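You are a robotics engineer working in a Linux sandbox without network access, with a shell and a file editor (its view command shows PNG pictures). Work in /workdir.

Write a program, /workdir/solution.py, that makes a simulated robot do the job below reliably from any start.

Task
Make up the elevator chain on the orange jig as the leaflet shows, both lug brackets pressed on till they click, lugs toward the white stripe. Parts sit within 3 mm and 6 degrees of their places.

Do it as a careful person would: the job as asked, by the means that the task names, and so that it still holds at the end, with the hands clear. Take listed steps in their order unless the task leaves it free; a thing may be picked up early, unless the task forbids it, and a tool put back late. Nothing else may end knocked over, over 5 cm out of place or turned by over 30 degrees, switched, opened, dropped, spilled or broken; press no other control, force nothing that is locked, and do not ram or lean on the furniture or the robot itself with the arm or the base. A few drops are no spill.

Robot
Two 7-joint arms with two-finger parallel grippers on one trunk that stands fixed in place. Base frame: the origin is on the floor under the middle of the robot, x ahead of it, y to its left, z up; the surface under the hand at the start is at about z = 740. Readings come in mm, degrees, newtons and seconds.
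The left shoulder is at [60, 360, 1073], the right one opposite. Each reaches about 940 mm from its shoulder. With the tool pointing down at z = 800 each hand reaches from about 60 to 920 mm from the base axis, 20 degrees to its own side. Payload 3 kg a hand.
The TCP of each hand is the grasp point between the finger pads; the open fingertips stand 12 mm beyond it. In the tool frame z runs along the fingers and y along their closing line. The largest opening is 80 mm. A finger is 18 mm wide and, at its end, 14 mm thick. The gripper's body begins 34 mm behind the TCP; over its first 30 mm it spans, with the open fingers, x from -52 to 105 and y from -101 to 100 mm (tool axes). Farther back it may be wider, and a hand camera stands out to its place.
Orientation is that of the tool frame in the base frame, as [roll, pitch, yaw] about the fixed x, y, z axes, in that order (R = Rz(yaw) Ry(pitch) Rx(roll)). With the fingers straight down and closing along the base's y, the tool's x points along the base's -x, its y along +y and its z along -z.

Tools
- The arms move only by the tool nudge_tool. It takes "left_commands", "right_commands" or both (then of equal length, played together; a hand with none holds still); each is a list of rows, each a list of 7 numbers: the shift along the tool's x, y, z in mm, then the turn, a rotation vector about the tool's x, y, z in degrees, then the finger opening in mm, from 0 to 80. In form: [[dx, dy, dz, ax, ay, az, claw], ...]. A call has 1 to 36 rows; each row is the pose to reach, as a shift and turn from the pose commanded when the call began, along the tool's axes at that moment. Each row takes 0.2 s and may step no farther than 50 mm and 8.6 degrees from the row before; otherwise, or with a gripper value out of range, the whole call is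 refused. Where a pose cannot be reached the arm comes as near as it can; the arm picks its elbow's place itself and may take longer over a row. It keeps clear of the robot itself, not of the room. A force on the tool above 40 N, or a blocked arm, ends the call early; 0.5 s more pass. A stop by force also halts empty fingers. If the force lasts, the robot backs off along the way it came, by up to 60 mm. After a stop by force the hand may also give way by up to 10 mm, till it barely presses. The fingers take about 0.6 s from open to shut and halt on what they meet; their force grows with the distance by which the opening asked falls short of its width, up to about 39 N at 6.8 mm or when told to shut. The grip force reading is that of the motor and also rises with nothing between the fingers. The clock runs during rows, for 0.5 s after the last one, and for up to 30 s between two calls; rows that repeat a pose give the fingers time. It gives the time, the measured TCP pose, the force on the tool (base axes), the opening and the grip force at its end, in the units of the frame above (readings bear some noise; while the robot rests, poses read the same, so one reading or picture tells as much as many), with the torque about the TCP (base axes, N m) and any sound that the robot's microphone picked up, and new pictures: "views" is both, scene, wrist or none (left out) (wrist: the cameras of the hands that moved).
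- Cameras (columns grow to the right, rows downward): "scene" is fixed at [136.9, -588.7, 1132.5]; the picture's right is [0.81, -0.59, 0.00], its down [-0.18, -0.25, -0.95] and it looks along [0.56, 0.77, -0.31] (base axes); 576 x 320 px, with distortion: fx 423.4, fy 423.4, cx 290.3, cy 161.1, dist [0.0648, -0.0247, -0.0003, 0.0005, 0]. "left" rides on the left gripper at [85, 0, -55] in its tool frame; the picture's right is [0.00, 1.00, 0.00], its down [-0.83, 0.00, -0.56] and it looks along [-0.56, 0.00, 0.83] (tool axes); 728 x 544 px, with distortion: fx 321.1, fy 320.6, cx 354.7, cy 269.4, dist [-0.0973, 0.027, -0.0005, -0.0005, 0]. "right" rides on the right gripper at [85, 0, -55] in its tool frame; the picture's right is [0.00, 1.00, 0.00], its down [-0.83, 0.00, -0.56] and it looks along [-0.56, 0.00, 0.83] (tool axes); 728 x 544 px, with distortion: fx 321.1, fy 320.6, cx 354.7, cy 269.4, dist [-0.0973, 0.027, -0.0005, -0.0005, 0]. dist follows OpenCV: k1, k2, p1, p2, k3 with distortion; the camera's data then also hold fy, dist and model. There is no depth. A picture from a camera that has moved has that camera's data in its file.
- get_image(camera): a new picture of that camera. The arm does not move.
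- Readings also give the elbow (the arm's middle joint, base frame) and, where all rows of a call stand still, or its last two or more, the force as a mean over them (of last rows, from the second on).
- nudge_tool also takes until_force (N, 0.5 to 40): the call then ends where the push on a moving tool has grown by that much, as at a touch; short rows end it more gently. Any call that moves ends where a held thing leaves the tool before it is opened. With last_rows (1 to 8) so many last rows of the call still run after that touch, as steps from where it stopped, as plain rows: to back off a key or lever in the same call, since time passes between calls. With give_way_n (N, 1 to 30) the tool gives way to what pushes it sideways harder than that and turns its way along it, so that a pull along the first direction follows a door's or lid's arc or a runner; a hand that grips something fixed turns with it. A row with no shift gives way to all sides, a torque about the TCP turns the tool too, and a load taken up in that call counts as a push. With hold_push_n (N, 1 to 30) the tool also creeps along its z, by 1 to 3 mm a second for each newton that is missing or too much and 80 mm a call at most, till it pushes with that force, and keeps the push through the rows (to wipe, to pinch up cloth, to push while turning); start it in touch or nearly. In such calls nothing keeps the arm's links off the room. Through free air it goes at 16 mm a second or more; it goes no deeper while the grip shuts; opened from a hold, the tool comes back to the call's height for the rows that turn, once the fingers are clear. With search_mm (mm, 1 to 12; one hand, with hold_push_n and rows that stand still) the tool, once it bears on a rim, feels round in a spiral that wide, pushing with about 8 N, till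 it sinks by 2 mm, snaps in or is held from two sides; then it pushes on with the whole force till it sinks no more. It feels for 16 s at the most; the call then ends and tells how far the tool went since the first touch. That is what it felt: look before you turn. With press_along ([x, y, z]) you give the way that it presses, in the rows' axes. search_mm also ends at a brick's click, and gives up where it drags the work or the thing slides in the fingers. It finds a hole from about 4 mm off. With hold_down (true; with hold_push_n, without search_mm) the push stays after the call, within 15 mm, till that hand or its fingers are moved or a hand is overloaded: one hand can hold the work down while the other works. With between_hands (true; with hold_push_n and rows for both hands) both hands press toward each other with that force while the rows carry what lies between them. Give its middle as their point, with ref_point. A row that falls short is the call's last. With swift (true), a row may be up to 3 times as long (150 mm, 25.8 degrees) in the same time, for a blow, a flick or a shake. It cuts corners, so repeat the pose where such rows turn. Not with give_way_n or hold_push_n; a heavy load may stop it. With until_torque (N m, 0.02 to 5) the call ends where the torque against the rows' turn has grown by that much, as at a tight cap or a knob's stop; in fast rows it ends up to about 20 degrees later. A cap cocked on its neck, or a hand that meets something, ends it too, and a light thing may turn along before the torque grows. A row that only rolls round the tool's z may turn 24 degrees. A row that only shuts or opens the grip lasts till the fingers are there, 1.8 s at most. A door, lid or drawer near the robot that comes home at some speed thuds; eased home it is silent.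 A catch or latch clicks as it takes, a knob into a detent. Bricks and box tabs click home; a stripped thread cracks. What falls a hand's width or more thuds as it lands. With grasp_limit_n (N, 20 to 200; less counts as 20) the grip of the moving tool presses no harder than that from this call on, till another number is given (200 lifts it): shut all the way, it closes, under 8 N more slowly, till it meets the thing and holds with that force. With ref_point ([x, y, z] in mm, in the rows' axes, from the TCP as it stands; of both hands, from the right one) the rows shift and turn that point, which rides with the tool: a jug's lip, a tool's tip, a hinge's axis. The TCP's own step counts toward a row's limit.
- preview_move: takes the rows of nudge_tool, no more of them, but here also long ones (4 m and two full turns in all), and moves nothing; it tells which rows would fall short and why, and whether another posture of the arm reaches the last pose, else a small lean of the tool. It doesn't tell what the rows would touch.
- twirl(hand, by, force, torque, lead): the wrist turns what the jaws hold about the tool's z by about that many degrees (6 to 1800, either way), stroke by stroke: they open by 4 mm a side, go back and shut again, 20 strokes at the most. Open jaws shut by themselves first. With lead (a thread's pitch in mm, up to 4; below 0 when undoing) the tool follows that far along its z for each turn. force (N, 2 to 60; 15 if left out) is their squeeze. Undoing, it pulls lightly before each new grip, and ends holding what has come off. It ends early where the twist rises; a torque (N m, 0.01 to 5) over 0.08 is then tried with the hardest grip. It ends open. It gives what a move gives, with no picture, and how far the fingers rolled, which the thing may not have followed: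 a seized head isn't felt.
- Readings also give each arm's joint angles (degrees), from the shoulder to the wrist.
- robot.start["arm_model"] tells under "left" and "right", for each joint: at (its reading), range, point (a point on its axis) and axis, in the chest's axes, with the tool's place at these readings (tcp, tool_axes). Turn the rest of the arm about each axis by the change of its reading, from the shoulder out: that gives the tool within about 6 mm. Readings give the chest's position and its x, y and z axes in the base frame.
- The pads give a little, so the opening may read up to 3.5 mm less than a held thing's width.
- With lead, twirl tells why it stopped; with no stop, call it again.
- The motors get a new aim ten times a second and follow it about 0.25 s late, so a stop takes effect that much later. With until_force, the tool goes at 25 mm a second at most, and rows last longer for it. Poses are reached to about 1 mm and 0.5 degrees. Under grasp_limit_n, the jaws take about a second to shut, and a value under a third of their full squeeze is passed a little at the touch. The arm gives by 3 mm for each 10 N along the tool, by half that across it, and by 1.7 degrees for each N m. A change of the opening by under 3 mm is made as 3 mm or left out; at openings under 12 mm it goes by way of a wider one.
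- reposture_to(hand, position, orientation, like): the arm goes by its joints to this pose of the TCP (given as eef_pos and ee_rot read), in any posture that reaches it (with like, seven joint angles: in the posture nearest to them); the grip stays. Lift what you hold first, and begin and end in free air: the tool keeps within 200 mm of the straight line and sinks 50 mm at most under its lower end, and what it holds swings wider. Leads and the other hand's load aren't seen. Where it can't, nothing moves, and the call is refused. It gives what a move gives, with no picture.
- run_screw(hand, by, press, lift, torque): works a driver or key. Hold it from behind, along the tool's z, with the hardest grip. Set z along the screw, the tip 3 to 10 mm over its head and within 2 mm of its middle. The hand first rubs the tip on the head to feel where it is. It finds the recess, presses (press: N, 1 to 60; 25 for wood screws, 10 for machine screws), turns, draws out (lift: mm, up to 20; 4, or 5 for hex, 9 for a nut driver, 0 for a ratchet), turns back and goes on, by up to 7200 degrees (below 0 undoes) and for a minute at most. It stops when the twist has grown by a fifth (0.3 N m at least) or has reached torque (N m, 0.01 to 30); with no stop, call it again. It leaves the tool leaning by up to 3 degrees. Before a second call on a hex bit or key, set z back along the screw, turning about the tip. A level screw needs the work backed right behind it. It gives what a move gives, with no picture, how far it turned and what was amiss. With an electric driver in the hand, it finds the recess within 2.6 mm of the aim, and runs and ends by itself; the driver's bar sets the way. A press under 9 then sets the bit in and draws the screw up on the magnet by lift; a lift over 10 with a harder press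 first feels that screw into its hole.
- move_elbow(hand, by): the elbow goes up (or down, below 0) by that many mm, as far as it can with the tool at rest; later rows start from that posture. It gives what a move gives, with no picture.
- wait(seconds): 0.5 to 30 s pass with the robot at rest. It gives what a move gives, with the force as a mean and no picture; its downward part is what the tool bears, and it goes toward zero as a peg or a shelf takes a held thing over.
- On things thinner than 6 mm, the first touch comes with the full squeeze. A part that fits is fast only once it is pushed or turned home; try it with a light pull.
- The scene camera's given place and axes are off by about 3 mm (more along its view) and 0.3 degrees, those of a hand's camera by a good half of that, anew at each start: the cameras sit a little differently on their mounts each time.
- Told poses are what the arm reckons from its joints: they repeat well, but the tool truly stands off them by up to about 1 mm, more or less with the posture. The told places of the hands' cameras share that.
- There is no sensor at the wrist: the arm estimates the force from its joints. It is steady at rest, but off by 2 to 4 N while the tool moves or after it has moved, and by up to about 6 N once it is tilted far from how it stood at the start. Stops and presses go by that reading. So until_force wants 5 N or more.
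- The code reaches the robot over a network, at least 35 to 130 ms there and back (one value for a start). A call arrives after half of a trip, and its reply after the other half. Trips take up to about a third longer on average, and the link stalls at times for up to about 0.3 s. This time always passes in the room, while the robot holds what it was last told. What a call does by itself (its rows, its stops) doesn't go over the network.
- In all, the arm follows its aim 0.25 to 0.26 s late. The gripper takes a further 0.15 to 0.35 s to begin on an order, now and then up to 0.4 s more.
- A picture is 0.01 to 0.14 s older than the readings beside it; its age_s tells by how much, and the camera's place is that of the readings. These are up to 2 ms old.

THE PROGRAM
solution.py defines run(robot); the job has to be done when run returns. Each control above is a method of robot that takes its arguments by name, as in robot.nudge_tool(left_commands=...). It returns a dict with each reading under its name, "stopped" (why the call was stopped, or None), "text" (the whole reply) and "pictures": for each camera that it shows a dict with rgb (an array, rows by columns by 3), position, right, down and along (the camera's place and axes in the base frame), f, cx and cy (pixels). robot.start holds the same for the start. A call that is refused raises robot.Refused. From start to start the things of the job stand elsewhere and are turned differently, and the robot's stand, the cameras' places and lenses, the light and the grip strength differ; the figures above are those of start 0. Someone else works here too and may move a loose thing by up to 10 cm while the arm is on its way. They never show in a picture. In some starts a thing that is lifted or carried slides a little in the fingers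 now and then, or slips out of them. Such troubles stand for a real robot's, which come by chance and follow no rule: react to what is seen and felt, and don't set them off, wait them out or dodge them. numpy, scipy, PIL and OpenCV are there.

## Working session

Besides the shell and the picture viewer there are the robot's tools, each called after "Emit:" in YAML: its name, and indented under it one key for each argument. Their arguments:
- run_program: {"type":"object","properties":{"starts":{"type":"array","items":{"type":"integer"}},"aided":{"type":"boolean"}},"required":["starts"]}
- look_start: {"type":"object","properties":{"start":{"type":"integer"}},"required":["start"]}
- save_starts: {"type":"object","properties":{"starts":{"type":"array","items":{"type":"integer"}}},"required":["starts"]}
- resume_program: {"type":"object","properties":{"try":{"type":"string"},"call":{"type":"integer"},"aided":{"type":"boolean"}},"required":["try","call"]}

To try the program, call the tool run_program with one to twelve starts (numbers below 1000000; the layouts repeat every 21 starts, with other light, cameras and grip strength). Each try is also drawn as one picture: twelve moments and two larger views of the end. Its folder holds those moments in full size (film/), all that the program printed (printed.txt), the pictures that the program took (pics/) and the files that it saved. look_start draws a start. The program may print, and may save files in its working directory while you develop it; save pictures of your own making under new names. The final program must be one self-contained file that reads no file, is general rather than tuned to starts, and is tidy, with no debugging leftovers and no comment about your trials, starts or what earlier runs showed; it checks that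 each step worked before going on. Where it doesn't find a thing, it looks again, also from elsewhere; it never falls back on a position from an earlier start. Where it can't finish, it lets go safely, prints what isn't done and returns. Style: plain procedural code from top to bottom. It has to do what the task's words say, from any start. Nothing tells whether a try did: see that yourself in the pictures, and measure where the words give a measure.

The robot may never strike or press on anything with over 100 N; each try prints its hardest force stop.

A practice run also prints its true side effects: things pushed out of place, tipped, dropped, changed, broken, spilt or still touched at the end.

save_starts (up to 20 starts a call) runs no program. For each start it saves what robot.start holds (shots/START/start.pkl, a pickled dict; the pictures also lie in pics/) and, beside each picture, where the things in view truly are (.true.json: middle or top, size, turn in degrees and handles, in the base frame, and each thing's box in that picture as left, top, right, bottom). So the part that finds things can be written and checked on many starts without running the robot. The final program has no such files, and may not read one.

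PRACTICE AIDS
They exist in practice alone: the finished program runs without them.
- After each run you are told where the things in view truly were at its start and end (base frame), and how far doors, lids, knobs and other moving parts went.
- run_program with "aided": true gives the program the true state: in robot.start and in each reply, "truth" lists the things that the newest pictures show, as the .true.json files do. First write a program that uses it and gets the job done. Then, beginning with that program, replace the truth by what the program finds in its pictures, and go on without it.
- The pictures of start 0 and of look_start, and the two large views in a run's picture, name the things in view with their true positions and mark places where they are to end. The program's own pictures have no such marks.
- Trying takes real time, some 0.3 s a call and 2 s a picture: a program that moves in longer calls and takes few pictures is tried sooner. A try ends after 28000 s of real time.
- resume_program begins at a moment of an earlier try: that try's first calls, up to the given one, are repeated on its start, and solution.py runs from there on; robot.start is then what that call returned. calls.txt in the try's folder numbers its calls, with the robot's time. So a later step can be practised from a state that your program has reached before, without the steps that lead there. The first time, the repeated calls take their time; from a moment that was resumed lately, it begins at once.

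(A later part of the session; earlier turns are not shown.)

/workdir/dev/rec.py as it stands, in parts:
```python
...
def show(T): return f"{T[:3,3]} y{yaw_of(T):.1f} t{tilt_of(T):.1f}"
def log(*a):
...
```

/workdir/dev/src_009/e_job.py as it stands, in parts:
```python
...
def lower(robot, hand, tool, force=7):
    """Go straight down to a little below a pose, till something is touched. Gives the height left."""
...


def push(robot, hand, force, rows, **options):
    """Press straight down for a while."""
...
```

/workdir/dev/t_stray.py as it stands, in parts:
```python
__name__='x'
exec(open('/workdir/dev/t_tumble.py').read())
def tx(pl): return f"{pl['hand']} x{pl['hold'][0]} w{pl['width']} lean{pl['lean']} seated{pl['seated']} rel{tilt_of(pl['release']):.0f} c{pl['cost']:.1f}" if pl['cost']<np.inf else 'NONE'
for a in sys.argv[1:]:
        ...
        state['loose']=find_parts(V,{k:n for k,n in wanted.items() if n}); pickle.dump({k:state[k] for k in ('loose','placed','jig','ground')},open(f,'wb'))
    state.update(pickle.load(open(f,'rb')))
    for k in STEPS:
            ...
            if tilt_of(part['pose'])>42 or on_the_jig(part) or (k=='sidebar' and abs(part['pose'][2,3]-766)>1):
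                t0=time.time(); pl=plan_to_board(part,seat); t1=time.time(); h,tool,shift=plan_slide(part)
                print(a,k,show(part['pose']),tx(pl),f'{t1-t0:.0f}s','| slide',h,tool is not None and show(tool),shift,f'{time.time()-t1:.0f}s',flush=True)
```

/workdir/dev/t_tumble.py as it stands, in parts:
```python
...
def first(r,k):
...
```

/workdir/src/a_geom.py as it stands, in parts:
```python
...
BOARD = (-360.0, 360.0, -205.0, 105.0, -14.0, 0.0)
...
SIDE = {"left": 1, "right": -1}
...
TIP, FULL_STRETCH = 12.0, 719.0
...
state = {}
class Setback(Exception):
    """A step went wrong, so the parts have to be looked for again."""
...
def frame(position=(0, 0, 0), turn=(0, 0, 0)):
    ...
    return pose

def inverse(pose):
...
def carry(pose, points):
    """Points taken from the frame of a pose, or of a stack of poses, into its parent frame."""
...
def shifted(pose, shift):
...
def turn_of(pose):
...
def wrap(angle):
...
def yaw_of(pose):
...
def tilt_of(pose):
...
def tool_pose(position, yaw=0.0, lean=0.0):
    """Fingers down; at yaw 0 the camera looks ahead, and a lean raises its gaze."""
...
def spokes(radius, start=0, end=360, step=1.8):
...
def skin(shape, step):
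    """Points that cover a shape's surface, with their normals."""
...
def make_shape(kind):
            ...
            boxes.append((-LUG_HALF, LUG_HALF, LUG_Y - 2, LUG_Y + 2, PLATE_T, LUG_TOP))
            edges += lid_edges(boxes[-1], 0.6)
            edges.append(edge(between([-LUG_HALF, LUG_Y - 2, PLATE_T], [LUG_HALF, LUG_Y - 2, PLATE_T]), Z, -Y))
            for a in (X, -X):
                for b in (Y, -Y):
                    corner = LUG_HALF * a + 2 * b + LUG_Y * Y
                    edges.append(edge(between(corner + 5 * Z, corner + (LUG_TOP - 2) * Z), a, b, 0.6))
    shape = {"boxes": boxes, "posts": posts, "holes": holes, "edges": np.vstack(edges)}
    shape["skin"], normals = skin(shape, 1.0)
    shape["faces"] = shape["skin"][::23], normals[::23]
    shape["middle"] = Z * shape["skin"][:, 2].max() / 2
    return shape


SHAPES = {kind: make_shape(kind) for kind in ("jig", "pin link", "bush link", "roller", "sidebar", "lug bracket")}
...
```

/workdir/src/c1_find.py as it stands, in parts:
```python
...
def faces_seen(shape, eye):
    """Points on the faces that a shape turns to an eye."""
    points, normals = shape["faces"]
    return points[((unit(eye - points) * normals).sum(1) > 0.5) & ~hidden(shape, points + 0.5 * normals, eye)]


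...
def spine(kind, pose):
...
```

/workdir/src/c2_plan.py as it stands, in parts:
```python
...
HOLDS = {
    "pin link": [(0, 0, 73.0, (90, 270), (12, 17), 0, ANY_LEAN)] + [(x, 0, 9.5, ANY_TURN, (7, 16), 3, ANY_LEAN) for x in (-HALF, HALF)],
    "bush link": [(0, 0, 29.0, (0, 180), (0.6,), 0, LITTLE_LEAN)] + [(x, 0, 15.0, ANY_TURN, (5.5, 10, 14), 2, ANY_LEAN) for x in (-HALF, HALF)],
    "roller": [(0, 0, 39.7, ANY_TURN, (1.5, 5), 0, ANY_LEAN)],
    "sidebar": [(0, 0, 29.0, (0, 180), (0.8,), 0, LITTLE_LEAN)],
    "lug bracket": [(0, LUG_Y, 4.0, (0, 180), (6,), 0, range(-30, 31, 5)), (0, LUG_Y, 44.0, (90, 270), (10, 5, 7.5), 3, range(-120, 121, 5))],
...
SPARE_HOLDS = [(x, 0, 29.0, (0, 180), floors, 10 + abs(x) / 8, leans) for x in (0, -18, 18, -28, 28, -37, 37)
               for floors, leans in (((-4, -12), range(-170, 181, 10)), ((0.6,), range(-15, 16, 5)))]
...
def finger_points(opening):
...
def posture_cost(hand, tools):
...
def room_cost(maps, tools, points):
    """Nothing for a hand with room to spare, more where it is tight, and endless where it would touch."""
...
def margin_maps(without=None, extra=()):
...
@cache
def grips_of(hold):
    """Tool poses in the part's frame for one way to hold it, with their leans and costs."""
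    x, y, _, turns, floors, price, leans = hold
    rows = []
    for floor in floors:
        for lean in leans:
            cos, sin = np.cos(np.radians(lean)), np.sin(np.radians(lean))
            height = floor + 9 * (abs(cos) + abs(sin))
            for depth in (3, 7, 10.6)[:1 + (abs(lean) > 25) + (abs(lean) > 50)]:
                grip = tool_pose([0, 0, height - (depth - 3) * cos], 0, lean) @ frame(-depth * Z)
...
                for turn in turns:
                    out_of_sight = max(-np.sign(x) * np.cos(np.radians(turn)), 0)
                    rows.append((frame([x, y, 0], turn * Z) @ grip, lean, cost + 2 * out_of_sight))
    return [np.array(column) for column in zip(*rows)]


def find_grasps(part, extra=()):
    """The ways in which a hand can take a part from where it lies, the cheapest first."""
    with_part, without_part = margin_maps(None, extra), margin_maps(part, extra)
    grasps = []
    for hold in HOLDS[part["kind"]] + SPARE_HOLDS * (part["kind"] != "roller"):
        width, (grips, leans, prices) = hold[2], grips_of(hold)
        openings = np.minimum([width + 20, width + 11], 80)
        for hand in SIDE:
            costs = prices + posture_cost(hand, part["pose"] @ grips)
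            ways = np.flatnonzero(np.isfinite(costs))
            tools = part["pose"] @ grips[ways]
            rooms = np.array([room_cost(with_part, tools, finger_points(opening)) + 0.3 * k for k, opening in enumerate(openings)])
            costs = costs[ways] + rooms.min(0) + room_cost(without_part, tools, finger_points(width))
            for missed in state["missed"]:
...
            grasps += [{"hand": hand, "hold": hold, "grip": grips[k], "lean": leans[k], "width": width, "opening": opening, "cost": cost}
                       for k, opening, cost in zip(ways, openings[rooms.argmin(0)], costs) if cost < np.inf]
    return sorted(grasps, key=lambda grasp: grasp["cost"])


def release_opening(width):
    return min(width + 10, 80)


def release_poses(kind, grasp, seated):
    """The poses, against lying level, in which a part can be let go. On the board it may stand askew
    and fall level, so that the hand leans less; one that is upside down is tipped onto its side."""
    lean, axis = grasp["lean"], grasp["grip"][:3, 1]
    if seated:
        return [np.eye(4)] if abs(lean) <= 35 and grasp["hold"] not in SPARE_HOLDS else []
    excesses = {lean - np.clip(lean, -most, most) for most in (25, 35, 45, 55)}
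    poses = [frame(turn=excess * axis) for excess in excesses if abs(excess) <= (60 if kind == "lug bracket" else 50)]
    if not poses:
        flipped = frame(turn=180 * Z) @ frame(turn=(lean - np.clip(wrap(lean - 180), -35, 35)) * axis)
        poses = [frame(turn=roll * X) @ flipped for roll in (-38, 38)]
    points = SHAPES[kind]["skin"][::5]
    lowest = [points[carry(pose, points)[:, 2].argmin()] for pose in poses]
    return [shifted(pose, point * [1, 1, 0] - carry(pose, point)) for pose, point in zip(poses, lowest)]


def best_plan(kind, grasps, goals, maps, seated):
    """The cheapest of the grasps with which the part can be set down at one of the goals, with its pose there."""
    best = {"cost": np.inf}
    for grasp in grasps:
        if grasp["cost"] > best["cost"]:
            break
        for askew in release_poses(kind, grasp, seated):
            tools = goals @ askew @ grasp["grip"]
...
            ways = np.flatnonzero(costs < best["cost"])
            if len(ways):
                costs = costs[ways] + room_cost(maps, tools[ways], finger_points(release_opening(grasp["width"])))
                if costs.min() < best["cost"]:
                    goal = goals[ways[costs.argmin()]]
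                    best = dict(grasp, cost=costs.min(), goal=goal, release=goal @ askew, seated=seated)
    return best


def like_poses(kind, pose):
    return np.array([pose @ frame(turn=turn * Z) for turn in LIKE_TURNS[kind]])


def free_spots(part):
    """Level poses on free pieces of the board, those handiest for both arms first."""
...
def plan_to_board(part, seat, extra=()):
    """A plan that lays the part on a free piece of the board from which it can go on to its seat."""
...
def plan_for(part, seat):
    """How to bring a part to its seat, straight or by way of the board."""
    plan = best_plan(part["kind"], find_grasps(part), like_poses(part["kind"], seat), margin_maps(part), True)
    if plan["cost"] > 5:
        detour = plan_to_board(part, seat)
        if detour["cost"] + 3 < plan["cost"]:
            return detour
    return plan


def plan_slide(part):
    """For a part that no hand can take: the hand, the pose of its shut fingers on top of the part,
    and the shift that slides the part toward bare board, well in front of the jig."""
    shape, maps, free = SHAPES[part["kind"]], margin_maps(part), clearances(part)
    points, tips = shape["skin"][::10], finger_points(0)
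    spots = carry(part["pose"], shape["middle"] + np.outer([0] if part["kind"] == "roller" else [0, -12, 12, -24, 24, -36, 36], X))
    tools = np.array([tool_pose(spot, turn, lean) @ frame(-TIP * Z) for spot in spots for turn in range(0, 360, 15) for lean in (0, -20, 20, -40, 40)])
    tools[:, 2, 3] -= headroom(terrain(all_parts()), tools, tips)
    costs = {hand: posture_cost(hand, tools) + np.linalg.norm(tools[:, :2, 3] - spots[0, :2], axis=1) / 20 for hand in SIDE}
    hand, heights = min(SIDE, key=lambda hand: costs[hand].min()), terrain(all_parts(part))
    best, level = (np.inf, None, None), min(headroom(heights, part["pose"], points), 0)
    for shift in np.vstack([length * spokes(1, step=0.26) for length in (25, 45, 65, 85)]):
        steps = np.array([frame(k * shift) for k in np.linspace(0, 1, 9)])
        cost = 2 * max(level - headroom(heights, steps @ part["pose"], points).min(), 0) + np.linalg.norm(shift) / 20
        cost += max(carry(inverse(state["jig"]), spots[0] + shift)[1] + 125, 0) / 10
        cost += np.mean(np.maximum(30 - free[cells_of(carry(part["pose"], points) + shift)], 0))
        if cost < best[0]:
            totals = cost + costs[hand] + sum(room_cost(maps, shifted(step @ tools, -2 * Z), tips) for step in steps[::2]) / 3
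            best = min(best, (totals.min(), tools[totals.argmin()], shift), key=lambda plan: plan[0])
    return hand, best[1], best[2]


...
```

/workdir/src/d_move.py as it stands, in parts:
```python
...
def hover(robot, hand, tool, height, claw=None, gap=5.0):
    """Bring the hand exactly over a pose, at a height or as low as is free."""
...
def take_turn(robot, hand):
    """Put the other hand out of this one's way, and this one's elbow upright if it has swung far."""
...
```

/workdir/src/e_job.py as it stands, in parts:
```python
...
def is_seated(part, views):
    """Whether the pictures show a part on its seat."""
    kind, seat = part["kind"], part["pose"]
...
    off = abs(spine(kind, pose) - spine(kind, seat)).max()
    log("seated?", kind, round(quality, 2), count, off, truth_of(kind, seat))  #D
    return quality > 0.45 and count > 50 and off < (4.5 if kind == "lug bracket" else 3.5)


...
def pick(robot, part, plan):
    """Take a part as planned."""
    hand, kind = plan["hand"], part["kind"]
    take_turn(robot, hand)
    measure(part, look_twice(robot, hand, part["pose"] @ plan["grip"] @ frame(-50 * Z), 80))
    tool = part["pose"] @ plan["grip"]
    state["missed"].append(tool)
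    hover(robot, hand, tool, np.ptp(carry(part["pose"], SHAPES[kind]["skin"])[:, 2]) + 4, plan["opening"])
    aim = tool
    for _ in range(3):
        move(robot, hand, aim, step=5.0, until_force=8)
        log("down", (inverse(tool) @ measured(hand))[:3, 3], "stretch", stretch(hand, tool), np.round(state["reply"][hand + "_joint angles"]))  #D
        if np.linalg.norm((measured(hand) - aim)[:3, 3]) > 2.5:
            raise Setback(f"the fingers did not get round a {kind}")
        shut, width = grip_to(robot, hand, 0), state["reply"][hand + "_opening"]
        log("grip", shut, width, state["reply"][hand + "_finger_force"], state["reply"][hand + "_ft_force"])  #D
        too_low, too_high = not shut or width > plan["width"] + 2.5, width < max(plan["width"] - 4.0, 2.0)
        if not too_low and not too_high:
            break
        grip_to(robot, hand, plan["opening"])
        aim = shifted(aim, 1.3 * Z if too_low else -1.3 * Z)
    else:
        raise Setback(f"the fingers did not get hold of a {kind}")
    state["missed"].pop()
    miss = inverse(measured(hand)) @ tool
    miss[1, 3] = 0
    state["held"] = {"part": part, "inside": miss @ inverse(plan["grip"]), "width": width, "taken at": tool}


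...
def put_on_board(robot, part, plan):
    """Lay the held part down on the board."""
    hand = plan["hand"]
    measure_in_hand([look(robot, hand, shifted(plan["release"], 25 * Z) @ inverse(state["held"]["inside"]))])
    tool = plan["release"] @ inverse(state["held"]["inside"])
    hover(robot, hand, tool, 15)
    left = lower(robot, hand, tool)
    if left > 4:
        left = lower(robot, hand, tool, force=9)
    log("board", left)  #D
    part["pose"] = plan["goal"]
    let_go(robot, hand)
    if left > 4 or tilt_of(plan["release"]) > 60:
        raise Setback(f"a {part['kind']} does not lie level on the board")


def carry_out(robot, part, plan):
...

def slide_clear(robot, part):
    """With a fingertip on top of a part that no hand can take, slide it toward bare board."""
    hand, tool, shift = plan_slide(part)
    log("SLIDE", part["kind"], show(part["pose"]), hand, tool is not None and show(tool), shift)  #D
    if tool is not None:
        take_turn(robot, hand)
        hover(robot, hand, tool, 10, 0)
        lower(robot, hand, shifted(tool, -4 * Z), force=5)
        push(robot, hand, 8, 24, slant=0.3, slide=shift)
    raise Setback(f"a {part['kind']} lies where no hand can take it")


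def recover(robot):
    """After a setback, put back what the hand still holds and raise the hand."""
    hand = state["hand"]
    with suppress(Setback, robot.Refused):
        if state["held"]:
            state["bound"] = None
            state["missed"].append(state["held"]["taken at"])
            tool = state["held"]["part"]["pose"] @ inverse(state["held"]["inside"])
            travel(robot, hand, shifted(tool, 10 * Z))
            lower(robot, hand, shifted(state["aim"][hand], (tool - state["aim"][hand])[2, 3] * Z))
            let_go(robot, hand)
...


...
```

```bash
cd /workdir; export OMP_NUM_THREADS=1; rm -rf dev/src_016; cp -r src dev/src_016; python3 - <<'EOF'
def sub(p,old,new):
    s=open(p).read(); assert s.count(old)==1,(p,old,s.count(old)); open(p,'w').write(s.replace(old,new))
def block(p,a,b,new):
    s=open(p).read(); i=s.index(a); j=s.index(b,i) if b else len(s); open(p,'w').write(s[:i]+new+s[j:])
p='src/a_geom.py'
sub(p,'''    shape["skin"], normals = skin(shape, 1.0)
    shape["faces"] = shape["skin"][::23], normals[::23]
''','''    shape["skin"], shape["normals"] = skin(shape, 1.0)
''')
p='src/c1_find.py'
sub(p,'''    points, normals = shape["faces"]
''','''    points, normals = shape["skin"][::23], shape["normals"][::23]
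''')
p='src/c2_plan.py'
block(p,'@cache\ndef grips_of','def release_opening','''@cache
def grips_of(hold):
    """For one way to hold a part: the width there, and tool poses in the part's frame with their leans and costs."""
    x, y, width, turns, floors, price, leans = hold
    rows = []
    for floor in floors:
        for lean in leans:
            cos, sin = np.cos(np.radians(lean)), np.sin(np.radians(lean))
            height = floor + 9 * (abs(cos) + abs(sin))
            for depth in (3, 7, 10.6)[:1 + (abs(lean) > 25) + (abs(lean) > 50)]:
                grip = tool_pose([0, 0, height - (depth - 3) * cos], 0, lean) @ frame(-depth * Z)
                cost = price + 0.2 * abs(floor - floors[0]) + 2 * min(abs(lean) / min(max(leans), 45), 2) ** 2 + 0.4 * (depth - 3)
                for turn in turns:
                    out_of_sight = max(-np.sign(x) * np.cos(np.radians(turn)), 0)
                    rows.append((frame([x, y, 0], turn * Z) @ grip, lean, cost + 2 * out_of_sight))
    return hold, width, *map(np.array, zip(*rows))


def makeshift_grips(part):
    """In the same form, grips from above wherever a part offers the fingers two roughly opposite faces."""
    shape, rows = SHAPES[part["kind"]], {}
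    points, normals, middle = shape["skin"][::3], shape["normals"][::3], carry(part["pose"], shape["middle"])
    for lean in [0 * X, *(18 * spokes(1, step=0.78)), *(36 * spokes(1, step=0.78))]:
        for turn in range(0, 360, 12):
            grip = inverse(part["pose"]) @ frame(middle, lean) @ tool_pose([0, 0, 0], turn)
            local, facing = carry(inverse(grip), points), normals @ grip[:3, 1]
            for x in range(-40, 41, 8):
                near = abs(local[:, 0] - x) < 9
                for depth in (7, 12, 18) if near.sum() > 100 else ():
                    tip = local[near, 2].min() + depth
                    inside = near & (local[:, 2] < tip)
                    y, square = local[inside, 1], facing[inside]
                    square = min(-square[y < y.min() + 1].min(), square[y > y.max() - 1].max())
                    if square > 0.92 and np.ptp(y) < 65:
                        cost = 60 * (1 - square) + abs(x) / 10 + 20 / depth + np.ptp(y) / 15
                        rows.setdefault(3 * np.ceil(np.ptp(y) / 3), []).append((grip @ frame([x, (y.min() + y.max()) / 2, tip - TIP]), 0, cost))
    return [(None, width, *map(np.array, zip(*some))) for width, some in rows.items()]


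def find_grasps(part, extra=(), makeshift=False):
    """The ways in which a hand can take a part from where it lies, the cheapest first."""
    with_part, without_part = margin_maps(None, extra), margin_maps(part, extra)
    holds = HOLDS[part["kind"]] + SPARE_HOLDS * (part["kind"] != "roller")
    grasps = []
    for hold, width, grips, leans, prices in makeshift_grips(part) if makeshift else map(grips_of, holds):
        openings = np.minimum([width + 20, width + 11], 80)
        for hand in SIDE:
            costs = prices + posture_cost(hand, part["pose"] @ grips)
            ways = np.flatnonzero(np.isfinite(costs))
            tools = part["pose"] @ grips[ways]
            rooms = np.array([room_cost(with_part, tools, finger_points(opening)) + 0.3 * k for k, opening in enumerate(openings)])
            costs = costs[ways] + rooms.min(0) + room_cost(without_part, tools, finger_points(width))
            for missed in state["missed"]:
                costs += 4 * (np.linalg.norm(tools[:, :3, 3] - missed[:3, 3], axis=1) < 10) * (abs(tools[:, :3, 1] @ missed[:3, 1]) > 0.93)
            grasps += [{"part": part, "hand": hand, "hold": hold, "grip": grips[k], "lean": leans[k], "width": width, "opening": opening, "cost": cost}
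                       for k, opening, cost in zip(ways, openings[rooms.argmin(0)], costs) if cost < np.inf]
    return sorted(grasps, key=lambda grasp: grasp["cost"])


''')
block(p,'def release_poses','def like_poses','''def release_poses(grasp, seated):
    """The poses, against lying level, in which a part can be let go. On the board it may stand askew and fall
    level, so that the hand leans less. One that is upside down is tipped onto its side, and one in a
    makeshift grip is left in the attitude that it has."""
    part, lean, axis = grasp["part"], grasp["lean"], grasp["grip"][:3, 1]
    if seated:
        return [np.eye(4)] if abs(lean) <= 35 and grasp["hold"] in HOLDS[part["kind"]] else []
    excesses = {lean - np.clip(lean, -most, most) for most in (25, 35, 45, 55)}
    poses = [frame(turn=excess * axis) for excess in excesses if abs(excess) <= (60 if part["kind"] == "lug bracket" else 50)]
    if not grasp["hold"]:
        poses = [frame(turn=-yaw_of(part["pose"]) * Z) @ frame(turn=turn_of(part["pose"]))]
    elif not poses:
        flipped = frame(turn=180 * Z) @ frame(turn=(lean - np.clip(wrap(lean - 180), -35, 35)) * axis)
        poses = [frame(turn=roll * X) @ flipped for roll in (-38, 38)]
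    points = SHAPES[part["kind"]]["skin"][::5]
    lowest = [points[carry(pose, points)[:, 2].argmin()] for pose in poses]
    return [shifted(pose, point * [1, 1, 0] - carry(pose, point)) for pose, point in zip(poses, lowest)]


def best_plan(grasps, goals, maps, seated):
    """The cheapest of the grasps with which the part can be set down at one of the goals, with its pose there."""
    best = {"cost": np.inf}
    for grasp in grasps:
        if grasp["cost"] > best["cost"]:
            break
        for askew in release_poses(grasp, seated):
            tools = goals @ askew @ grasp["grip"]
            costs = grasp["cost"] + 0.2 * askew[2, 3] + (min(tilt_of(askew), 90) / 22) ** 2 + posture_cost(grasp["hand"], tools)
            ways = np.flatnonzero(costs < best["cost"])
            if len(ways):
                costs = costs[ways] + room_cost(maps, tools[ways], finger_points(release_opening(grasp["width"])))
                if costs.min() < best["cost"]:
                    goal = goals[ways[costs.argmin()]]
                    best = dict(grasp, cost=costs.min(), goal=goal, release=goal @ askew, seated=seated)
    return best


''')
s=open(p).read()
s=s.replace('best_plan(kind, ','best_plan(').replace('best_plan(part["kind"], ','best_plan(')
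open(p,'w').write(s)
sub(p,'''def plan_slide(part):''','''def plan_makeshift(part):
    """A plan that brings a part, as it lies, to a free piece of the board."""
    goals = np.array([spot @ frame(turn=turn * Z) for spot in free_spots(part) for turn in (0, 180)]).reshape(-1, 4, 4)
    return best_plan(find_grasps(part, makeshift=True)[:200], goals, margin_maps(part), False)


def plan_slide(part):''')
sub(p,'''        cost += max(carry(inverse(state["jig"]), spots[0] + shift)[1] + 125, 0) / 10
''','''        end = carry(inverse(state["jig"]), spots[0] + shift)[:2]
        cost += max(end[1] + 125, 0) / 10 + np.linalg.norm(end - np.clip(end, BOARD[0:4:2], BOARD[1:4:2]))
''')
p='src/e_job.py'
sub(p,'''    off = abs(spine(kind, pose) - spine(kind, seat)).max()
''','''    off = abs(spine(kind, pose) - spine(kind, seat)).max(0)
''')
sub(p,'''off < (4.5 if kind == "lug bracket" else 3.5)''','''(off < [5, 5, 4.5 if kind == "lug bracket" else 2.5]).all()''')
sub(p,'''width < max(plan["width"] - 4.0, 2.0)''','''width < (max(plan["width"] - 4.0, 2.0) if plan["hold"] else 2.0)''')
sub(p,'''    if left > 4 or tilt_of(plan["release"]) > 60:''','''    if left > 4 or tilt_of(plan["release"]) > 60 or not plan["hold"]:''')
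block(p,'def slide_clear','def recover','''def work_free(robot, part):
    """Bring a part that offers none of the usual holds toward bare board: by a makeshift grip,
    or by sliding it with a fingertip on top of it."""
    plan = plan_makeshift(part)
    if plan["cost"] < np.inf and len(state["mishaps"]) % 3 != 2:
        carry_out(robot, part, plan)
    hand, tool, shift = plan_slide(part)
    log("SLIDE", part["kind"], show(part["pose"]), hand, tool is not None and show(tool), shift)  #D
    if tool is not None:
        take_turn(robot, hand)
        hover(robot, hand, tool, 10, 0)
        lower(robot, hand, shifted(tool, -4 * Z), force=5)
        push(robot, hand, 8, 24, slant=0.3, slide=shift)
    raise Setback(f"a {part['kind']} lies where no hand can take it")


''')
s=open(p).read(); s=s.replace('slide_clear(','work_free('); open(p,'w').write(s)
p='dev/t_stray.py'; s=open(p).read()
s=s.replace("x{pl['hold'][0]}","x{pl['hold'] and pl['hold'][0]} wl{180-tilt_of(pl['part']['pose']@pl['grip']):.0f}")
s=s.replace("pl=plan_to_board(part,seat); t1=time.time();","pl=plan_makeshift(part); t1=time.time();")
s=s.replace("    state.update(pickle","    state.update(pickle")
open(p,'w').write(s)
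EOF
(python3 dev/t_stray.py 009_start1@331 009_start1@609 009_start4@234 011_start23@1158 016_start45@866 016_start45@951 > /tmp/a.txt 2>&1 &  python3 dev/t_stray.py 011_start21@765 011_start22@483 011_start28@971 011_start30@446 016_start59@773 016_start45@1471 > /tmp/b.txt 2>&1; wait); cat /tmp/a.txt /tmp/b.txt | cut -c1-250; grep -h "seated?" runs/016*/log.txt | awk '{print}' | head -3
```

```text
009_start1@331 bush link [734.24 -65.62 780.53] yaw 89.9 tilt 149.7 NONE 2s | slide right [727.51 -65.57 799.22] yaw 180.0 tilt 180.0 [-84.27  11.09   0.  ] 2s
009_start1@609 bush link [731.75 -66.46 774.96] yaw 90.3 tilt 125.2 right xNone wl18 w12.0 lean0 seatedFalse rel125 c26.7 2s | slide right [720.84 -66.48 798.  ] yaw 180.0 tilt 180.0 [-78.53  32.53   0.  ] 2s
009_start4@234 bush link [841.8  220.69 769.26] yaw 107.1 tilt 107.3 left xNone wl18 w6.0 lean0 seatedFalse rel107 c23.9 2s | slide left [825.64 215.92 791.92] yaw 15.0 tilt 160.0 [  3.26 -24.79   0.  ] 1s
011_start23@1158 sidebar [713.96  38.81 754.  ] yaw 92.5 tilt 0.0 NONE 1s | slide left [713.96  38.81 770.  ] yaw 180.0 tilt 180.0 [-64.44  -8.48  -0.  ] 1s
016_start45@866 lug bracket [ 799.61 -162.17  767.51] yaw -102.0 tilt 89.0 right xNone wl0 w9.0 lean0 seatedFalse rel89 c21.4 2s | slide right [ 811.14 -162.33  796.45] yaw -45.0 tilt 160.0 [35.7  27.39  0.  ] 1s
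016_start45@951 lug bracket [ 834.99 -134.47  767.78] yaw -102.2 tilt 89.4 right xNone wl18 w9.0 lean0 seatedFalse rel89 c22.7 2s | slide right [ 845.44 -138.65  796.71] yaw -165.0 tilt 160.0 [ -3.26 -24.79  -0.  ] 1s
011_start21@765 sidebar [777.12 -60.26 796.34] yaw 89.8 tilt 7.1 right xNone wl0 w33.0 lean0 seatedFalse rel7 c8.1 2s | slide right [777.33 -60.12 814.41] yaw -90.0 tilt 180.0 [-78.53 -32.53  -0.  ] 2s
011_start22@483 bush link [ 702.88 -186.51  781.37] yaw 98.3 tilt 151.1 right xNone wl18 w30.0 lean0 seatedFalse rel151 c30.4 2s | slide right [ 709.27 -185.61  800.45] yaw 180.0 tilt 180.0 [ 3.26 24.79  0.  ] 1s
011_start28@971 sidebar [ 687.67 -183.41  760.62] yaw 88.2 tilt 14.4 right xNone wl0 w33.0 lean0 seatedFalse rel14 c8.2 2s | slide right [ 687.22 -183.19  780.19] yaw 180.0 tilt 180.0 [15.22 19.83  0.  ] 1s
011_start30@446 bush link [ 728.93 -155.76  780.49] yaw 98.9 tilt 150.4 right xNone wl18 w30.0 lean0 seatedFalse rel150 c32.8 2s | slide right [ 722.43 -156.8   799.69] yaw 180.0 tilt 180.0 [-11.09  84.27   0.  ] 1s
016_start59@773 sidebar [724.95 165.98 758.37] yaw 89.7 tilt 13.2 NONE 2s | slide left [720.32 153.97 774.85] yaw 180.0 tilt 160.0 [-84.27  11.09   0.  ] 3s
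016_start45@1471 lug bracket [ 833.22 -144.53  768.06] yaw -90.7 tilt 89.1 right xNone wl18 w9.0 lean0 seatedFalse rel89 c23.0 2s | slide right [ 843.86 -144.71  789.81] yaw 180.0 tilt 160.0 [ 3.26 24.79  0.  ] 1s
126 seated? pin link 0.64 215 0.79 TRUTH [770.0, 3.0, 785.0] y90.0 t0 d[-0.05 -0.22 -0.11]
199 seated? pin link 0.58 215 0.99 TRUTH [769.0, -123.0, 785.0] y90.0 t0 d[ 1.06 -1.12 -0.11]
254 seated? bush link 0.16 861 3.82 TRUTH [887.0, 30.0, 763.0] y-110.0 t25 d[-116.72   36.36   20.34]
```

```bash
cd /workdir && cat build.sh && wc -l src/*.py && cat dev/resume.py dev/resume.txt && grep -n "get_image" runs/016_start45/calls.txt | awk '{print}' | tail -60
```

```text
#!/bin/bash
cd /workdir
if [ "$1" = final ]; then cat src/[a-z]*.py | grep -v '  #D$' > solution.py; else cat src/[a-z]*.py dev/rec.py $1 > solution.py; fi
python3 -c "import ast;ast.parse(open('solution.py').read())" && wc -l solution.py
  258 src/a_geom.py
  143 src/b_edge.py
   65 src/c0_calib.py
  276 src/c1_find.py
  314 src/c2_plan.py
  197 src/d_move.py
  367 src/e_job.py
 1620 total

# ---- dev: go on from a moment of an earlier try
import glob as _g
def _loadv(f):
    d=pickle.load(open(f,'rb')); lens=dict(d['lens']); lens['rgb']=cv2.imdecode(np.frombuffer(d['png'],np.uint8),1)
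    return make_view(lens,d['hand'],d['tool'],d['opening'])
def take_stock(robot):
    t=robot.start['clock']; r=min([l.split() for l in open('/workdir/dev/resume.txt')],key=lambda w:abs(float(w[1])-t))[0]; r='/workdir/runs/'+r
    c=pickle.load(open(r+'/c00.pkl','rb')); g=np.load(r+'/ground.npz')
    state.update(jig=c['jig'],mount=c['mount'],loose=c['loose'],ground=g['g']); state['first look']=g['f']
    learn_hues([_loadv(f'{r}/v{i:03d}.pkl') for i in range(9)])
    L=[l.split() for l in open(r+'/log.txt')]
    k=[int(w[2]) for w in L if w[1]=='view' and int(w[0])<=t+.5][-1]; d=pickle.load(open(f'{r}/v{k:03d}.pkl','rb'))
    state.update(placed=d['placed'],loose=d['loose'],bound=d['bound'])
    state['mishaps']=[np.array(l.split('[')[-1].strip()[:-1].split(),float) for l in open(r+'/log.txt') if 'SETBACK' in l and int(l.split()[0])<t]
    for h in SIDE: state['claw'][h]=robot.start[h+'_opening']
    log('resumed',r,k); survey(robot); checkpoint()
    state['n0']=len(state['placed'])
_carry_out=carry_out
def carry_out(robot,part,plan):
    _carry_out(robot,part,plan)
    if len(state['placed'])>=state['n0']+MORE: raise Stuck('enough practice')
_begin=begin
def begin(robot):
    if 'left' not in robot.start['pictures'] or 'right' not in robot.start['pictures']:
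        robot.start['pictures']={h:robot.get_image(camera=h)['pictures'][h] for h in SIDE}
    _begin(robot)
MORE=1
011_start22 483
011_start23 1158
011_start28 971
011_start21 765
482:482 929.4 s get_image
484:484 932.0 s get_image
488:488 943.2 s get_image
490:490 945.8 s get_image
492:492 948.5 s get_image
494:494 951.2 s get_image
506:506 1008.1 s get_image
508:508 1010.7 s get_image
510:510 1013.4 s get_image
512:512 1016.0 s get_image
514:514 1018.7 s get_image
517:517 1028.4 s get_image
519:519 1031.0 s get_image
521:521 1033.7 s get_image
523:523 1036.3 s get_image
535:535 1095.1 s get_image
537:537 1097.8 s get_image
539:539 1100.4 s get_image
541:541 1103.0 s get_image
543:543 1105.7 s get_image
547:547 1116.7 s get_image
549:549 1119.3 s get_image
551:551 1122.0 s get_image
553:553 1124.7 s get_image
565:565 1181.2 s get_image
567:567 1183.8 s get_image
569:569 1186.5 s get_image
571:571 1189.1 s get_image
573:573 1191.7 s get_image
576:576 1201.5 s get_image
578:578 1204.1 s get_image
580:580 1206.8 s get_image
582:582 1209.4 s get_image
594:594 1268.2 s get_image
596:596 1270.8 s get_image
598:598 1273.5 s get_image
600:600 1276.1 s get_image
602:602 1278.7 s get_image
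606:606 1289.7 s get_image
608:608 1292.3 s get_image
610:610 1295.1 s get_image
612:612 1297.7 s get_image
624:624 1355.5 s get_image
626:626 1358.1 s get_image
628:628 1360.7 s get_image
630:630 1363.3 s get_image
632:632 1366.0 s get_image
635:635 1375.7 s get_image
637:637 1378.3 s get_image
639:639 1380.9 s get_image
641:641 1383.6 s get_image
653:653 1441.3 s get_image
655:655 1444.0 s get_image
657:657 1446.7 s get_image
659:659 1449.4 s get_image
661:661 1452.1 s get_image
665:665 1463.1 s get_image
667:667 1465.7 s get_image
669:669 1468.3 s get_image
671:671 1471.0 s get_image
```

```bash
cd /workdir && cat src/e_job.py
```

```text
# ---------------------------------------------------------------- looking round
# The leaflet's steps: each kind of part, its places along the jig in half pitches,
# the height of its underside there, and the height of what it has to get over.

STEPS = {"pin link": ((-2, 2), 12.0, 16.0), "bush link": ((-4, 0, 4), 16.0, 51.0), "roller": ((-5, -3, -1, 1, 3, 5), 20.0, 51.0),
         "sidebar": ((-4, 0, 4), 39.0, 51.0), "lug bracket": ((-2, 2), 43.0, 51.0)}


def open_seats(kind):
    places, height, _ = STEPS[kind]
    seats = [state["jig"] @ frame([place * HALF, 0, height]) for place in places]
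    return [seat for seat in seats if all(np.linalg.norm((part["pose"] - seat)[:3, 3]) > 15 for part in state["placed"] if part["kind"] == kind)]


def sweep(robot, number):
    """Pictures of the whole work place from above; each number gives other viewpoints."""
    views = []
    for hand, ys in (("left", (480, 360, 240, 120, 0)), ("right", (-40, -160, -280, -400))):
        take_turn(robot, hand)
        for k, y in enumerate(ys):
            x = 720 + (-55, 55, 0)[(k + number) % (2 if number < 2 else 3)]
            views.append(look(robot, hand, tool_pose([x, y + 40 * (number % 3 == 1), 940], -90 * SIDE[hand], -15), 80))
    return views


def find_jig(robot):
    """Find the jig and set up the cameras on it. Gives the pictures of the work place."""
    views = []
    for number in range(3):
        views += sweep(robot, number)
        jig = spot_jig(views)
        if jig is None:
            continue
        near = []
        for hand in ("right", "left"):
            take_turn(robot, hand)
            side = SIDE[hand]
            for yaw, lean, shift in ((-90, 0, 0), (-45, -15, 35), (0, 20, 0), (90, 0, 0)):
                near.append(look(robot, hand, tool_pose(jig[:3, 3] + [-shift, side * (150 + shift), 90], side * yaw, lean), 80))
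        state["jig"], quality = calibrate(views + near, jig)
        log("jig", show(state["jig"]), quality)  #D
        if quality > 0.6:
            return views
    raise Stuck("the jig was not found")


def is_seated(part, views):
    """Whether the pictures show a part on its seat."""
    kind, seat = part["kind"], part["pose"]
    pose, quality, count = fit(kind, seat, views, (1.5, 1.5, 1.0, 1.5, 1.5, 1.5), neighbours(seat, state["placed"]), slide=6)
    off = abs(spine(kind, pose) - spine(kind, seat)).max(0)
    log("seated?", kind, round(quality, 2), count, off, truth_of(kind, seat))  #D
    return quality > 0.45 and count > 50 and (off < [5, 5, 4.5 if kind == "lug bracket" else 2.5]).all()


def survey(robot, views=()):
    """Find all the parts that are not yet on the jig, looking from elsewhere while any is missing."""
    views = list(views)
    for number in range(3):
        if number or not views:
            views += sweep(robot, number)
        if state["bound"] and is_seated(state["bound"], views_down_on(state["bound"]["pose"], views)):
            state["placed"].append(state["bound"])
            state["bound"] = None
        wanted = {kind: len(open_seats(kind)) for kind in STEPS if open_seats(kind)}
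        state["loose"] = find_parts(views[-18:], wanted) if wanted else []
        log("survey", [(p["kind"][:3], *p["pose"][:3, 3].round().astype(int).tolist(), round(tilt_of(p["pose"])), round(p["quality"], 2)) for p in state["loose"]])  #D
        if sum(part["quality"] > 0.52 for part in state["loose"]) == sum(wanted.values()):
            break
    state["bound"] = None


def look_twice(robot, hand, pose, claw=None):
    return [look(robot, hand, pose @ frame(26 * side * Y), claw) for side in (-1, 1)]


def measure(part, views):
    """Bring a loose part's pose up to date."""
    kind, others = part["kind"], neighbours(part["pose"], all_parts(part))
    pose, quality, count = fit(kind, part["pose"], views, (3, 3, 3, 6, 6, 6), others, slide=12)
    log("measure", kind, show(pose), "moved", pose[:3, 3] - part["pose"][:3, 3], round(quality, 2), count, truth_of(kind, pose))  #D
    if quality < 0.4 or count < 50:
        raise Setback(f"a {kind} is not where it was seen")
    if kind == "roller":
        pose = pose @ frame(turn=-turn_of(inverse(part["pose"]) @ pose)[2] * Z)
    part["pose"] = levelled(kind, pose, views, others)


def measure_in_hand(views):
    """Bring the held part's pose in the hand up to date. Tells whether the pictures show it."""
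    kind, inside = state["held"]["part"]["kind"], state["held"]["inside"]
    own = [aim_view(dict(view, tool=np.eye(4))) for view in views]
    kept = fit(kind, inside, own, (0.15, 0.15, 0.05, 0.2, 0.2, 1.0))
    slid = fit(kind, inside, own, (2, 2, 2, 5, 5, 5), slide=10)
    pose, quality, _ = slid if slid[1] > kept[1] + 0.1 else kept
    log("in hand", *[x for f in (kept, slid) for x in ((inverse(inside) @ f[0])[:3, 3], turn_of(inverse(inside) @ f[0]), round(f[1], 2))], kept[2])  #D
    if quality < 0.35:
        return False
    state["held"]["inside"] = pose
    for view in views:
        view["held"] = [{"kind": kind, "pose": view["tool"] @ pose}]
    return True


def exact_seat(kind, seat, views):
    """The pose in which the part goes into its pocket or onto its pins or bushes, as the pictures show those."""
    jig = {"kind": "jig", "pose": state["jig"]}
    below = {"bush link": "pin link", "roller": "bush link", "sidebar": "bush link", "lug bracket": "pin link"}.get(kind)
    posts = [(part, x) for part in state["placed"] if part["kind"] == below for x in (-HALF, HALF)]
    posts += [(jig, x * HALF) for x in {"pin link": (-3, -1, 1, 3), "bush link": (-5, 5)}.get(kind, ())]
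    seen, fitted = [], {}
    for hole in carry(seat, [[0, 0, 0]] if kind == "roller" else [-HALF * X, HALF * X]):
        part, x = min(posts, key=lambda post: np.linalg.norm((carry(post[0]["pose"], post[1] * X) - hole)[:2]))
        if id(part) not in fitted:
            others = [other for other in state["placed"] if other is not part]
            pose, quality, count = fit(part["kind"], part["pose"], views, (1.5, 1.5, 0.2, 0.1, 0.1, 1.5), others, slide=9, reaches=(3, 3, 2, 2))
            log("bearer", part["kind"], pose[:3, 3] - part["pose"][:3, 3], round(wrap(yaw_of(pose) - yaw_of(part["pose"])), 2), round(quality, 2), count)  #D
            fitted[id(part)] = pose if quality > 0.35 and count > 20 else part["pose"]
        seen.append(carry(fitted[id(part)], x * X))
    along = seen[-1] - seen[0] if len(seen) > 1 else seat[:3, 0]
    return frame([*np.mean(seen, 0)[:2], seat[2, 3]], np.degrees(np.arctan2(along[1], along[0])) * Z)


# ---------------------------------------------------------------- handling one part

def pick(robot, part, plan):
    """Take a part as planned."""
    hand, kind = plan["hand"], part["kind"]
    take_turn(robot, hand)
    measure(part, look_twice(robot, hand, part["pose"] @ plan["grip"] @ frame(-50 * Z), 80))
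    tool = part["pose"] @ plan["grip"]
    state["missed"].append(tool)
    hover(robot, hand, tool, np.ptp(carry(part["pose"], SHAPES[kind]["skin"])[:, 2]) + 4, plan["opening"])
    aim = tool
    for _ in range(3):
        move(robot, hand, aim, step=5.0, until_force=8)
        log("down", (inverse(tool) @ measured(hand))[:3, 3], "stretch", stretch(hand, tool), np.round(state["reply"][hand + "_joint angles"]))  #D
        if np.linalg.norm((measured(hand) - aim)[:3, 3]) > 2.5:
            raise Setback(f"the fingers did not get round a {kind}")
        shut, width = grip_to(robot, hand, 0), state["reply"][hand + "_opening"]
        log("grip", shut, width, state["reply"][hand + "_finger_force"], state["reply"][hand + "_ft_force"])  #D
        too_low, too_high = not shut or width > plan["width"] + 2.5, width < (max(plan["width"] - 4.0, 2.0) if plan["hold"] else 2.0)
        if not too_low and not too_high:
            break
        grip_to(robot, hand, plan["opening"])
        aim = shifted(aim, 1.3 * Z if too_low else -1.3 * Z)
    else:
        raise Setback(f"the fingers did not get hold of a {kind}")
    state["missed"].pop()
    miss = inverse(measured(hand)) @ tool
    miss[1, 3] = 0
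    state["held"] = {"part": part, "inside": miss @ inverse(plan["grip"]), "width": width, "taken at": tool}


def let_go(robot, hand):
    width, state["held"] = state["held"]["width"], None
    grip_to(robot, hand, release_opening(width))


def feel_into_seat(robot, hand, tool, pivot, near_enough):
    """Lower the held part onto its seat. If it is blocked, swing it a little about the post
    by which it is held, if any, and then feel round. Tells whether it went down."""
    left = lower(robot, hand, tool)
    log("lowered", state["held"]["part"]["kind"], round(left, 2), measured(hand)[:3, 3] - tool[:3, 3], state["reply"][hand + "_ft_force"], "stretch", stretch(hand, tool))  #D
    for swing in (1.7, -1.7, 3.4, -3.4, 0) if pivot is not None else ():
        if left > near_enough:
            swung = frame(pivot, swing * Z) @ frame(-pivot) @ tool
            raised = shifted(state["aim"][hand], 2 * Z)
            follow(robot, hand, [raised, shifted(swung, (raised - swung)[2, 3] * Z)])
            left = lower(robot, hand, swung)
            log("swung", swing, left)  #D
    if left > near_enough:
        push(robot, hand, 8, 5, search_mm=3)
        left = lower(robot, hand, shifted(measured(hand), (tool - measured(hand))[2, 3] * Z))
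        log("left", left)  #D
    return left <= near_enough


def put_on_jig(robot, part, plan):
    """Bring the held part onto its seat, let go there and see that it sits."""
    hand, kind, seat = plan["hand"], part["kind"], plan["goal"]
    over = state["jig"][2, 3] + STEPS[kind][2] - seat[2, 3]
    state["bound"] = bound = {"kind": kind, "pose": seat, "clicks": 0}
    for _ in range(3):
        views = look_twice(robot, hand, shifted(seat, (over + 20) * Z) @ inverse(state["held"]["inside"]))
        if not measure_in_hand(views):
            raise Setback(f"a {kind} does not sit in the fingers as it should")
        bound["pose"] = exact_seat(kind, seat, views)
        tool = bound["pose"] @ inverse(state["held"]["inside"])
        hover(robot, hand, tool, over + 2.5, gap=4)
        pivot = carry(bound["pose"], plan["hold"][0] * X) if plan["hold"][0] else None
        if feel_into_seat(robot, hand, tool, pivot, 5.0 if kind == "lug bracket" else 2.0):
            break
    else:
        raise Setback(f"a {kind} did not go onto its seat")
    state["clicks"] = 0
    if kind == "lug bracket":
        push(robot, hand, 30, 18, slant=0.3)
        log("left", measured(hand)[2, 3] - tool[2, 3], "clicks", state["clicks"])  #D
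    let_go(robot, hand)
    state["loose"] = [other for other in state["loose"] if other is not part]
    state["placed"].append(bound)
    view = look(robot, hand, state["aim"][hand] @ frame(-40 * Z), 80)
    bound["clicks"] = state["clicks"]
    if bound["clicks"] < 1 and not is_seated(bound, [view]):
        state["placed"].pop()
        raise Setback(f"a {kind} does not sit on its seat")
    state["bound"] = None


def put_on_board(robot, part, plan):
    """Lay the held part down on the board."""
    hand = plan["hand"]
    measure_in_hand([look(robot, hand, shifted(plan["release"], 25 * Z) @ inverse(state["held"]["inside"]))])
    tool = plan["release"] @ inverse(state["held"]["inside"])
    hover(robot, hand, tool, 15)
    left = lower(robot, hand, tool)
    if left > 4:
        left = lower(robot, hand, tool, force=9)
    log("board", left)  #D
    part["pose"] = plan["goal"]
    let_go(robot, hand)
    if left > 4 or tilt_of(plan["release"]) > 60 or not plan["hold"]:
        raise Setback(f"a {part['kind']} does not lie level on the board")


def carry_out(robot, part, plan):
    log("PLAN", part["kind"], show(part["pose"]), "->", plan["goal"][:3, 3], f"t{tilt_of(plan['release']):.0f}", *[plan[k] for k in ("hand", "lean", "width", "opening", "cost", "seated")])  #D
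    pick(robot, part, plan)
    (put_on_jig if plan["seated"] else put_on_board)(robot, part, plan)
    checkpoint()  #D


def work_free(robot, part):
    """Bring a part that offers none of the usual holds toward bare board: by a makeshift grip,
    or by sliding it with a fingertip on top of it."""
    plan = plan_makeshift(part)
    if plan["cost"] < np.inf and len(state["mishaps"]) % 3 != 2:
        carry_out(robot, part, plan)
    hand, tool, shift = plan_slide(part)
    log("SLIDE", part["kind"], show(part["pose"]), hand, tool is not None and show(tool), shift)  #D
    if tool is not None:
        take_turn(robot, hand)
        hover(robot, hand, tool, 10, 0)
        lower(robot, hand, shifted(tool, -4 * Z), force=5)
        push(robot, hand, 8, 24, slant=0.3, slide=shift)
    raise Setback(f"a {part['kind']} lies where no hand can take it")


def recover(robot):
    """After a setback, put back what the hand still holds and raise the hand."""
    hand = state["hand"]
    with suppress(Setback, robot.Refused):
        if state["held"]:
            state["bound"] = None
            state["missed"].append(state["held"]["taken at"])
            tool = state["held"]["part"]["pose"] @ inverse(state["held"]["inside"])
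            travel(robot, hand, shifted(tool, 10 * Z))
            lower(robot, hand, shifted(state["aim"][hand], (tool - state["aim"][hand])[2, 3] * Z))
            let_go(robot, hand)
    if measured(hand)[2, 3] < BOARD_Z + 130:
        move(robot, hand, drawn_in(hand, shifted(state["aim"][hand], 50 * Z), 2), step=12.0)


def press_home(robot, bracket):
    """Press with shut fingers on a lug bracket's plate beside each pin, till it is down."""
    state["clicks"] = bracket["clicks"]
    for force in (30, 36):
        heights = []
        for x in (-11, 11):
            tools = np.array([bracket["pose"] @ tool_pose([x, -3, PLATE_T + 9 * abs(np.sin(np.radians(lean)))], turn, lean) @ frame(-TIP * Z)
                              for turn in (90, 270) for lean in range(-25, 26, 5)])
            hand = min(SIDE, key=lambda hand: posture_cost(hand, tools).min())
            tool = tools[posture_cost(hand, tools).argmin()]
            take_turn(robot, hand)
            hover(robot, hand, tool, 8, 0)
            left = lower(robot, hand, tool)
            heights.append(push(robot, hand, force, 18, slant=0.3) - tool[2, 3] if left < 5 else left)
            log("pressed", x, left, heights[-1], "clicks", state["clicks"])  #D
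        if max(heights) < 1.5 or (max(heights) < 2.5 and state["clicks"] > 0):
            return
    raise Stuck("a lug bracket did not click home")


# ---------------------------------------------------------------- the job

def pairs_of(kind):
    """The loose parts of a kind, each with an open seat, in their order along the jig."""
    parts = [part for part in state["loose"] if part["kind"] == kind]
    return list(zip(sorted(parts, key=lambda part: part["pose"][:3, 3] @ state["jig"][:3, 0]), open_seats(kind)))


def fetch_early(robot):
    """Bring to the front of the board the parts that have fallen on the jig or that the chain would put out of reach."""
    chain = []
    for kind in STEPS:
        for part, seat in pairs_of(kind):
            if on_the_jig(part) or shut_in(part, chain):
                plan = plan_to_board(part, seat, chain)
                if plan["cost"] < np.inf:
                    carry_out(robot, part, plan)
                elif on_the_jig(part):
                    work_free(robot, part)
            chain.append({"kind": kind, "pose": seat})


def place_next(robot, kind):
    """Bring a part of a kind to its seat, or a step nearer to it."""
    pairs = pairs_of(kind)
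    if not pairs:
        raise Setback(f"a {kind} was not found")
    for part, seat in pairs:
        plan = plan_for(part, seat)
        if plan["cost"] < np.inf:
            return carry_out(robot, part, plan)
        log("no plan", kind, show(part["pose"]))  #D
    work_free(robot, pairs[len(state["mishaps"]) % len(pairs)][0])


def finish_chain(robot):
    """Do the leaflet's steps that are still open."""
    fetch_early(robot)
    for kind in STEPS:
        while open_seats(kind):
            place_next(robot, kind)
    for bracket in state["placed"][-2:]:
        press_home(robot, bracket)


def take_stock(robot):
    """The first look at the work place."""
    views = find_jig(robot)
    state["first look"] = mosaic(views[:9], ground_grid(BOARD_Z + 8))
    map_ground(views)
    survey(robot, views)
    map_racks()
    learn_hues(views)
    checkpoint()  #D


def assemble(robot):
    take_stock(robot)
    progress = []
    while True:
        try:
            return finish_chain(robot)
        except Setback as trouble:
            log("SETBACK", trouble, measured(state["hand"])[:3, 3])  #D
            state["mishaps"].append(measured(state["hand"])[:3, 3])
            recover(robot)
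            progress.append(len(state["placed"]))
            if progress.count(progress[-1]) > 8:
                raise Stuck(trouble)
            survey(robot)


def run(robot):
    begin(robot)
    try:
        assemble(robot)
        print("The chain is made up.")
    except (Stuck, robot.Refused) as trouble:
        missing = {kind: len(places) - sum(part["kind"] == kind for part in state["placed"]) for kind, (places, _, _) in STEPS.items()}
        print(f"Not done: {trouble}. Parts not yet on the jig: {missing}")
        recover(robot)
    for hand in SIDE:
        park(robot, hand)
```

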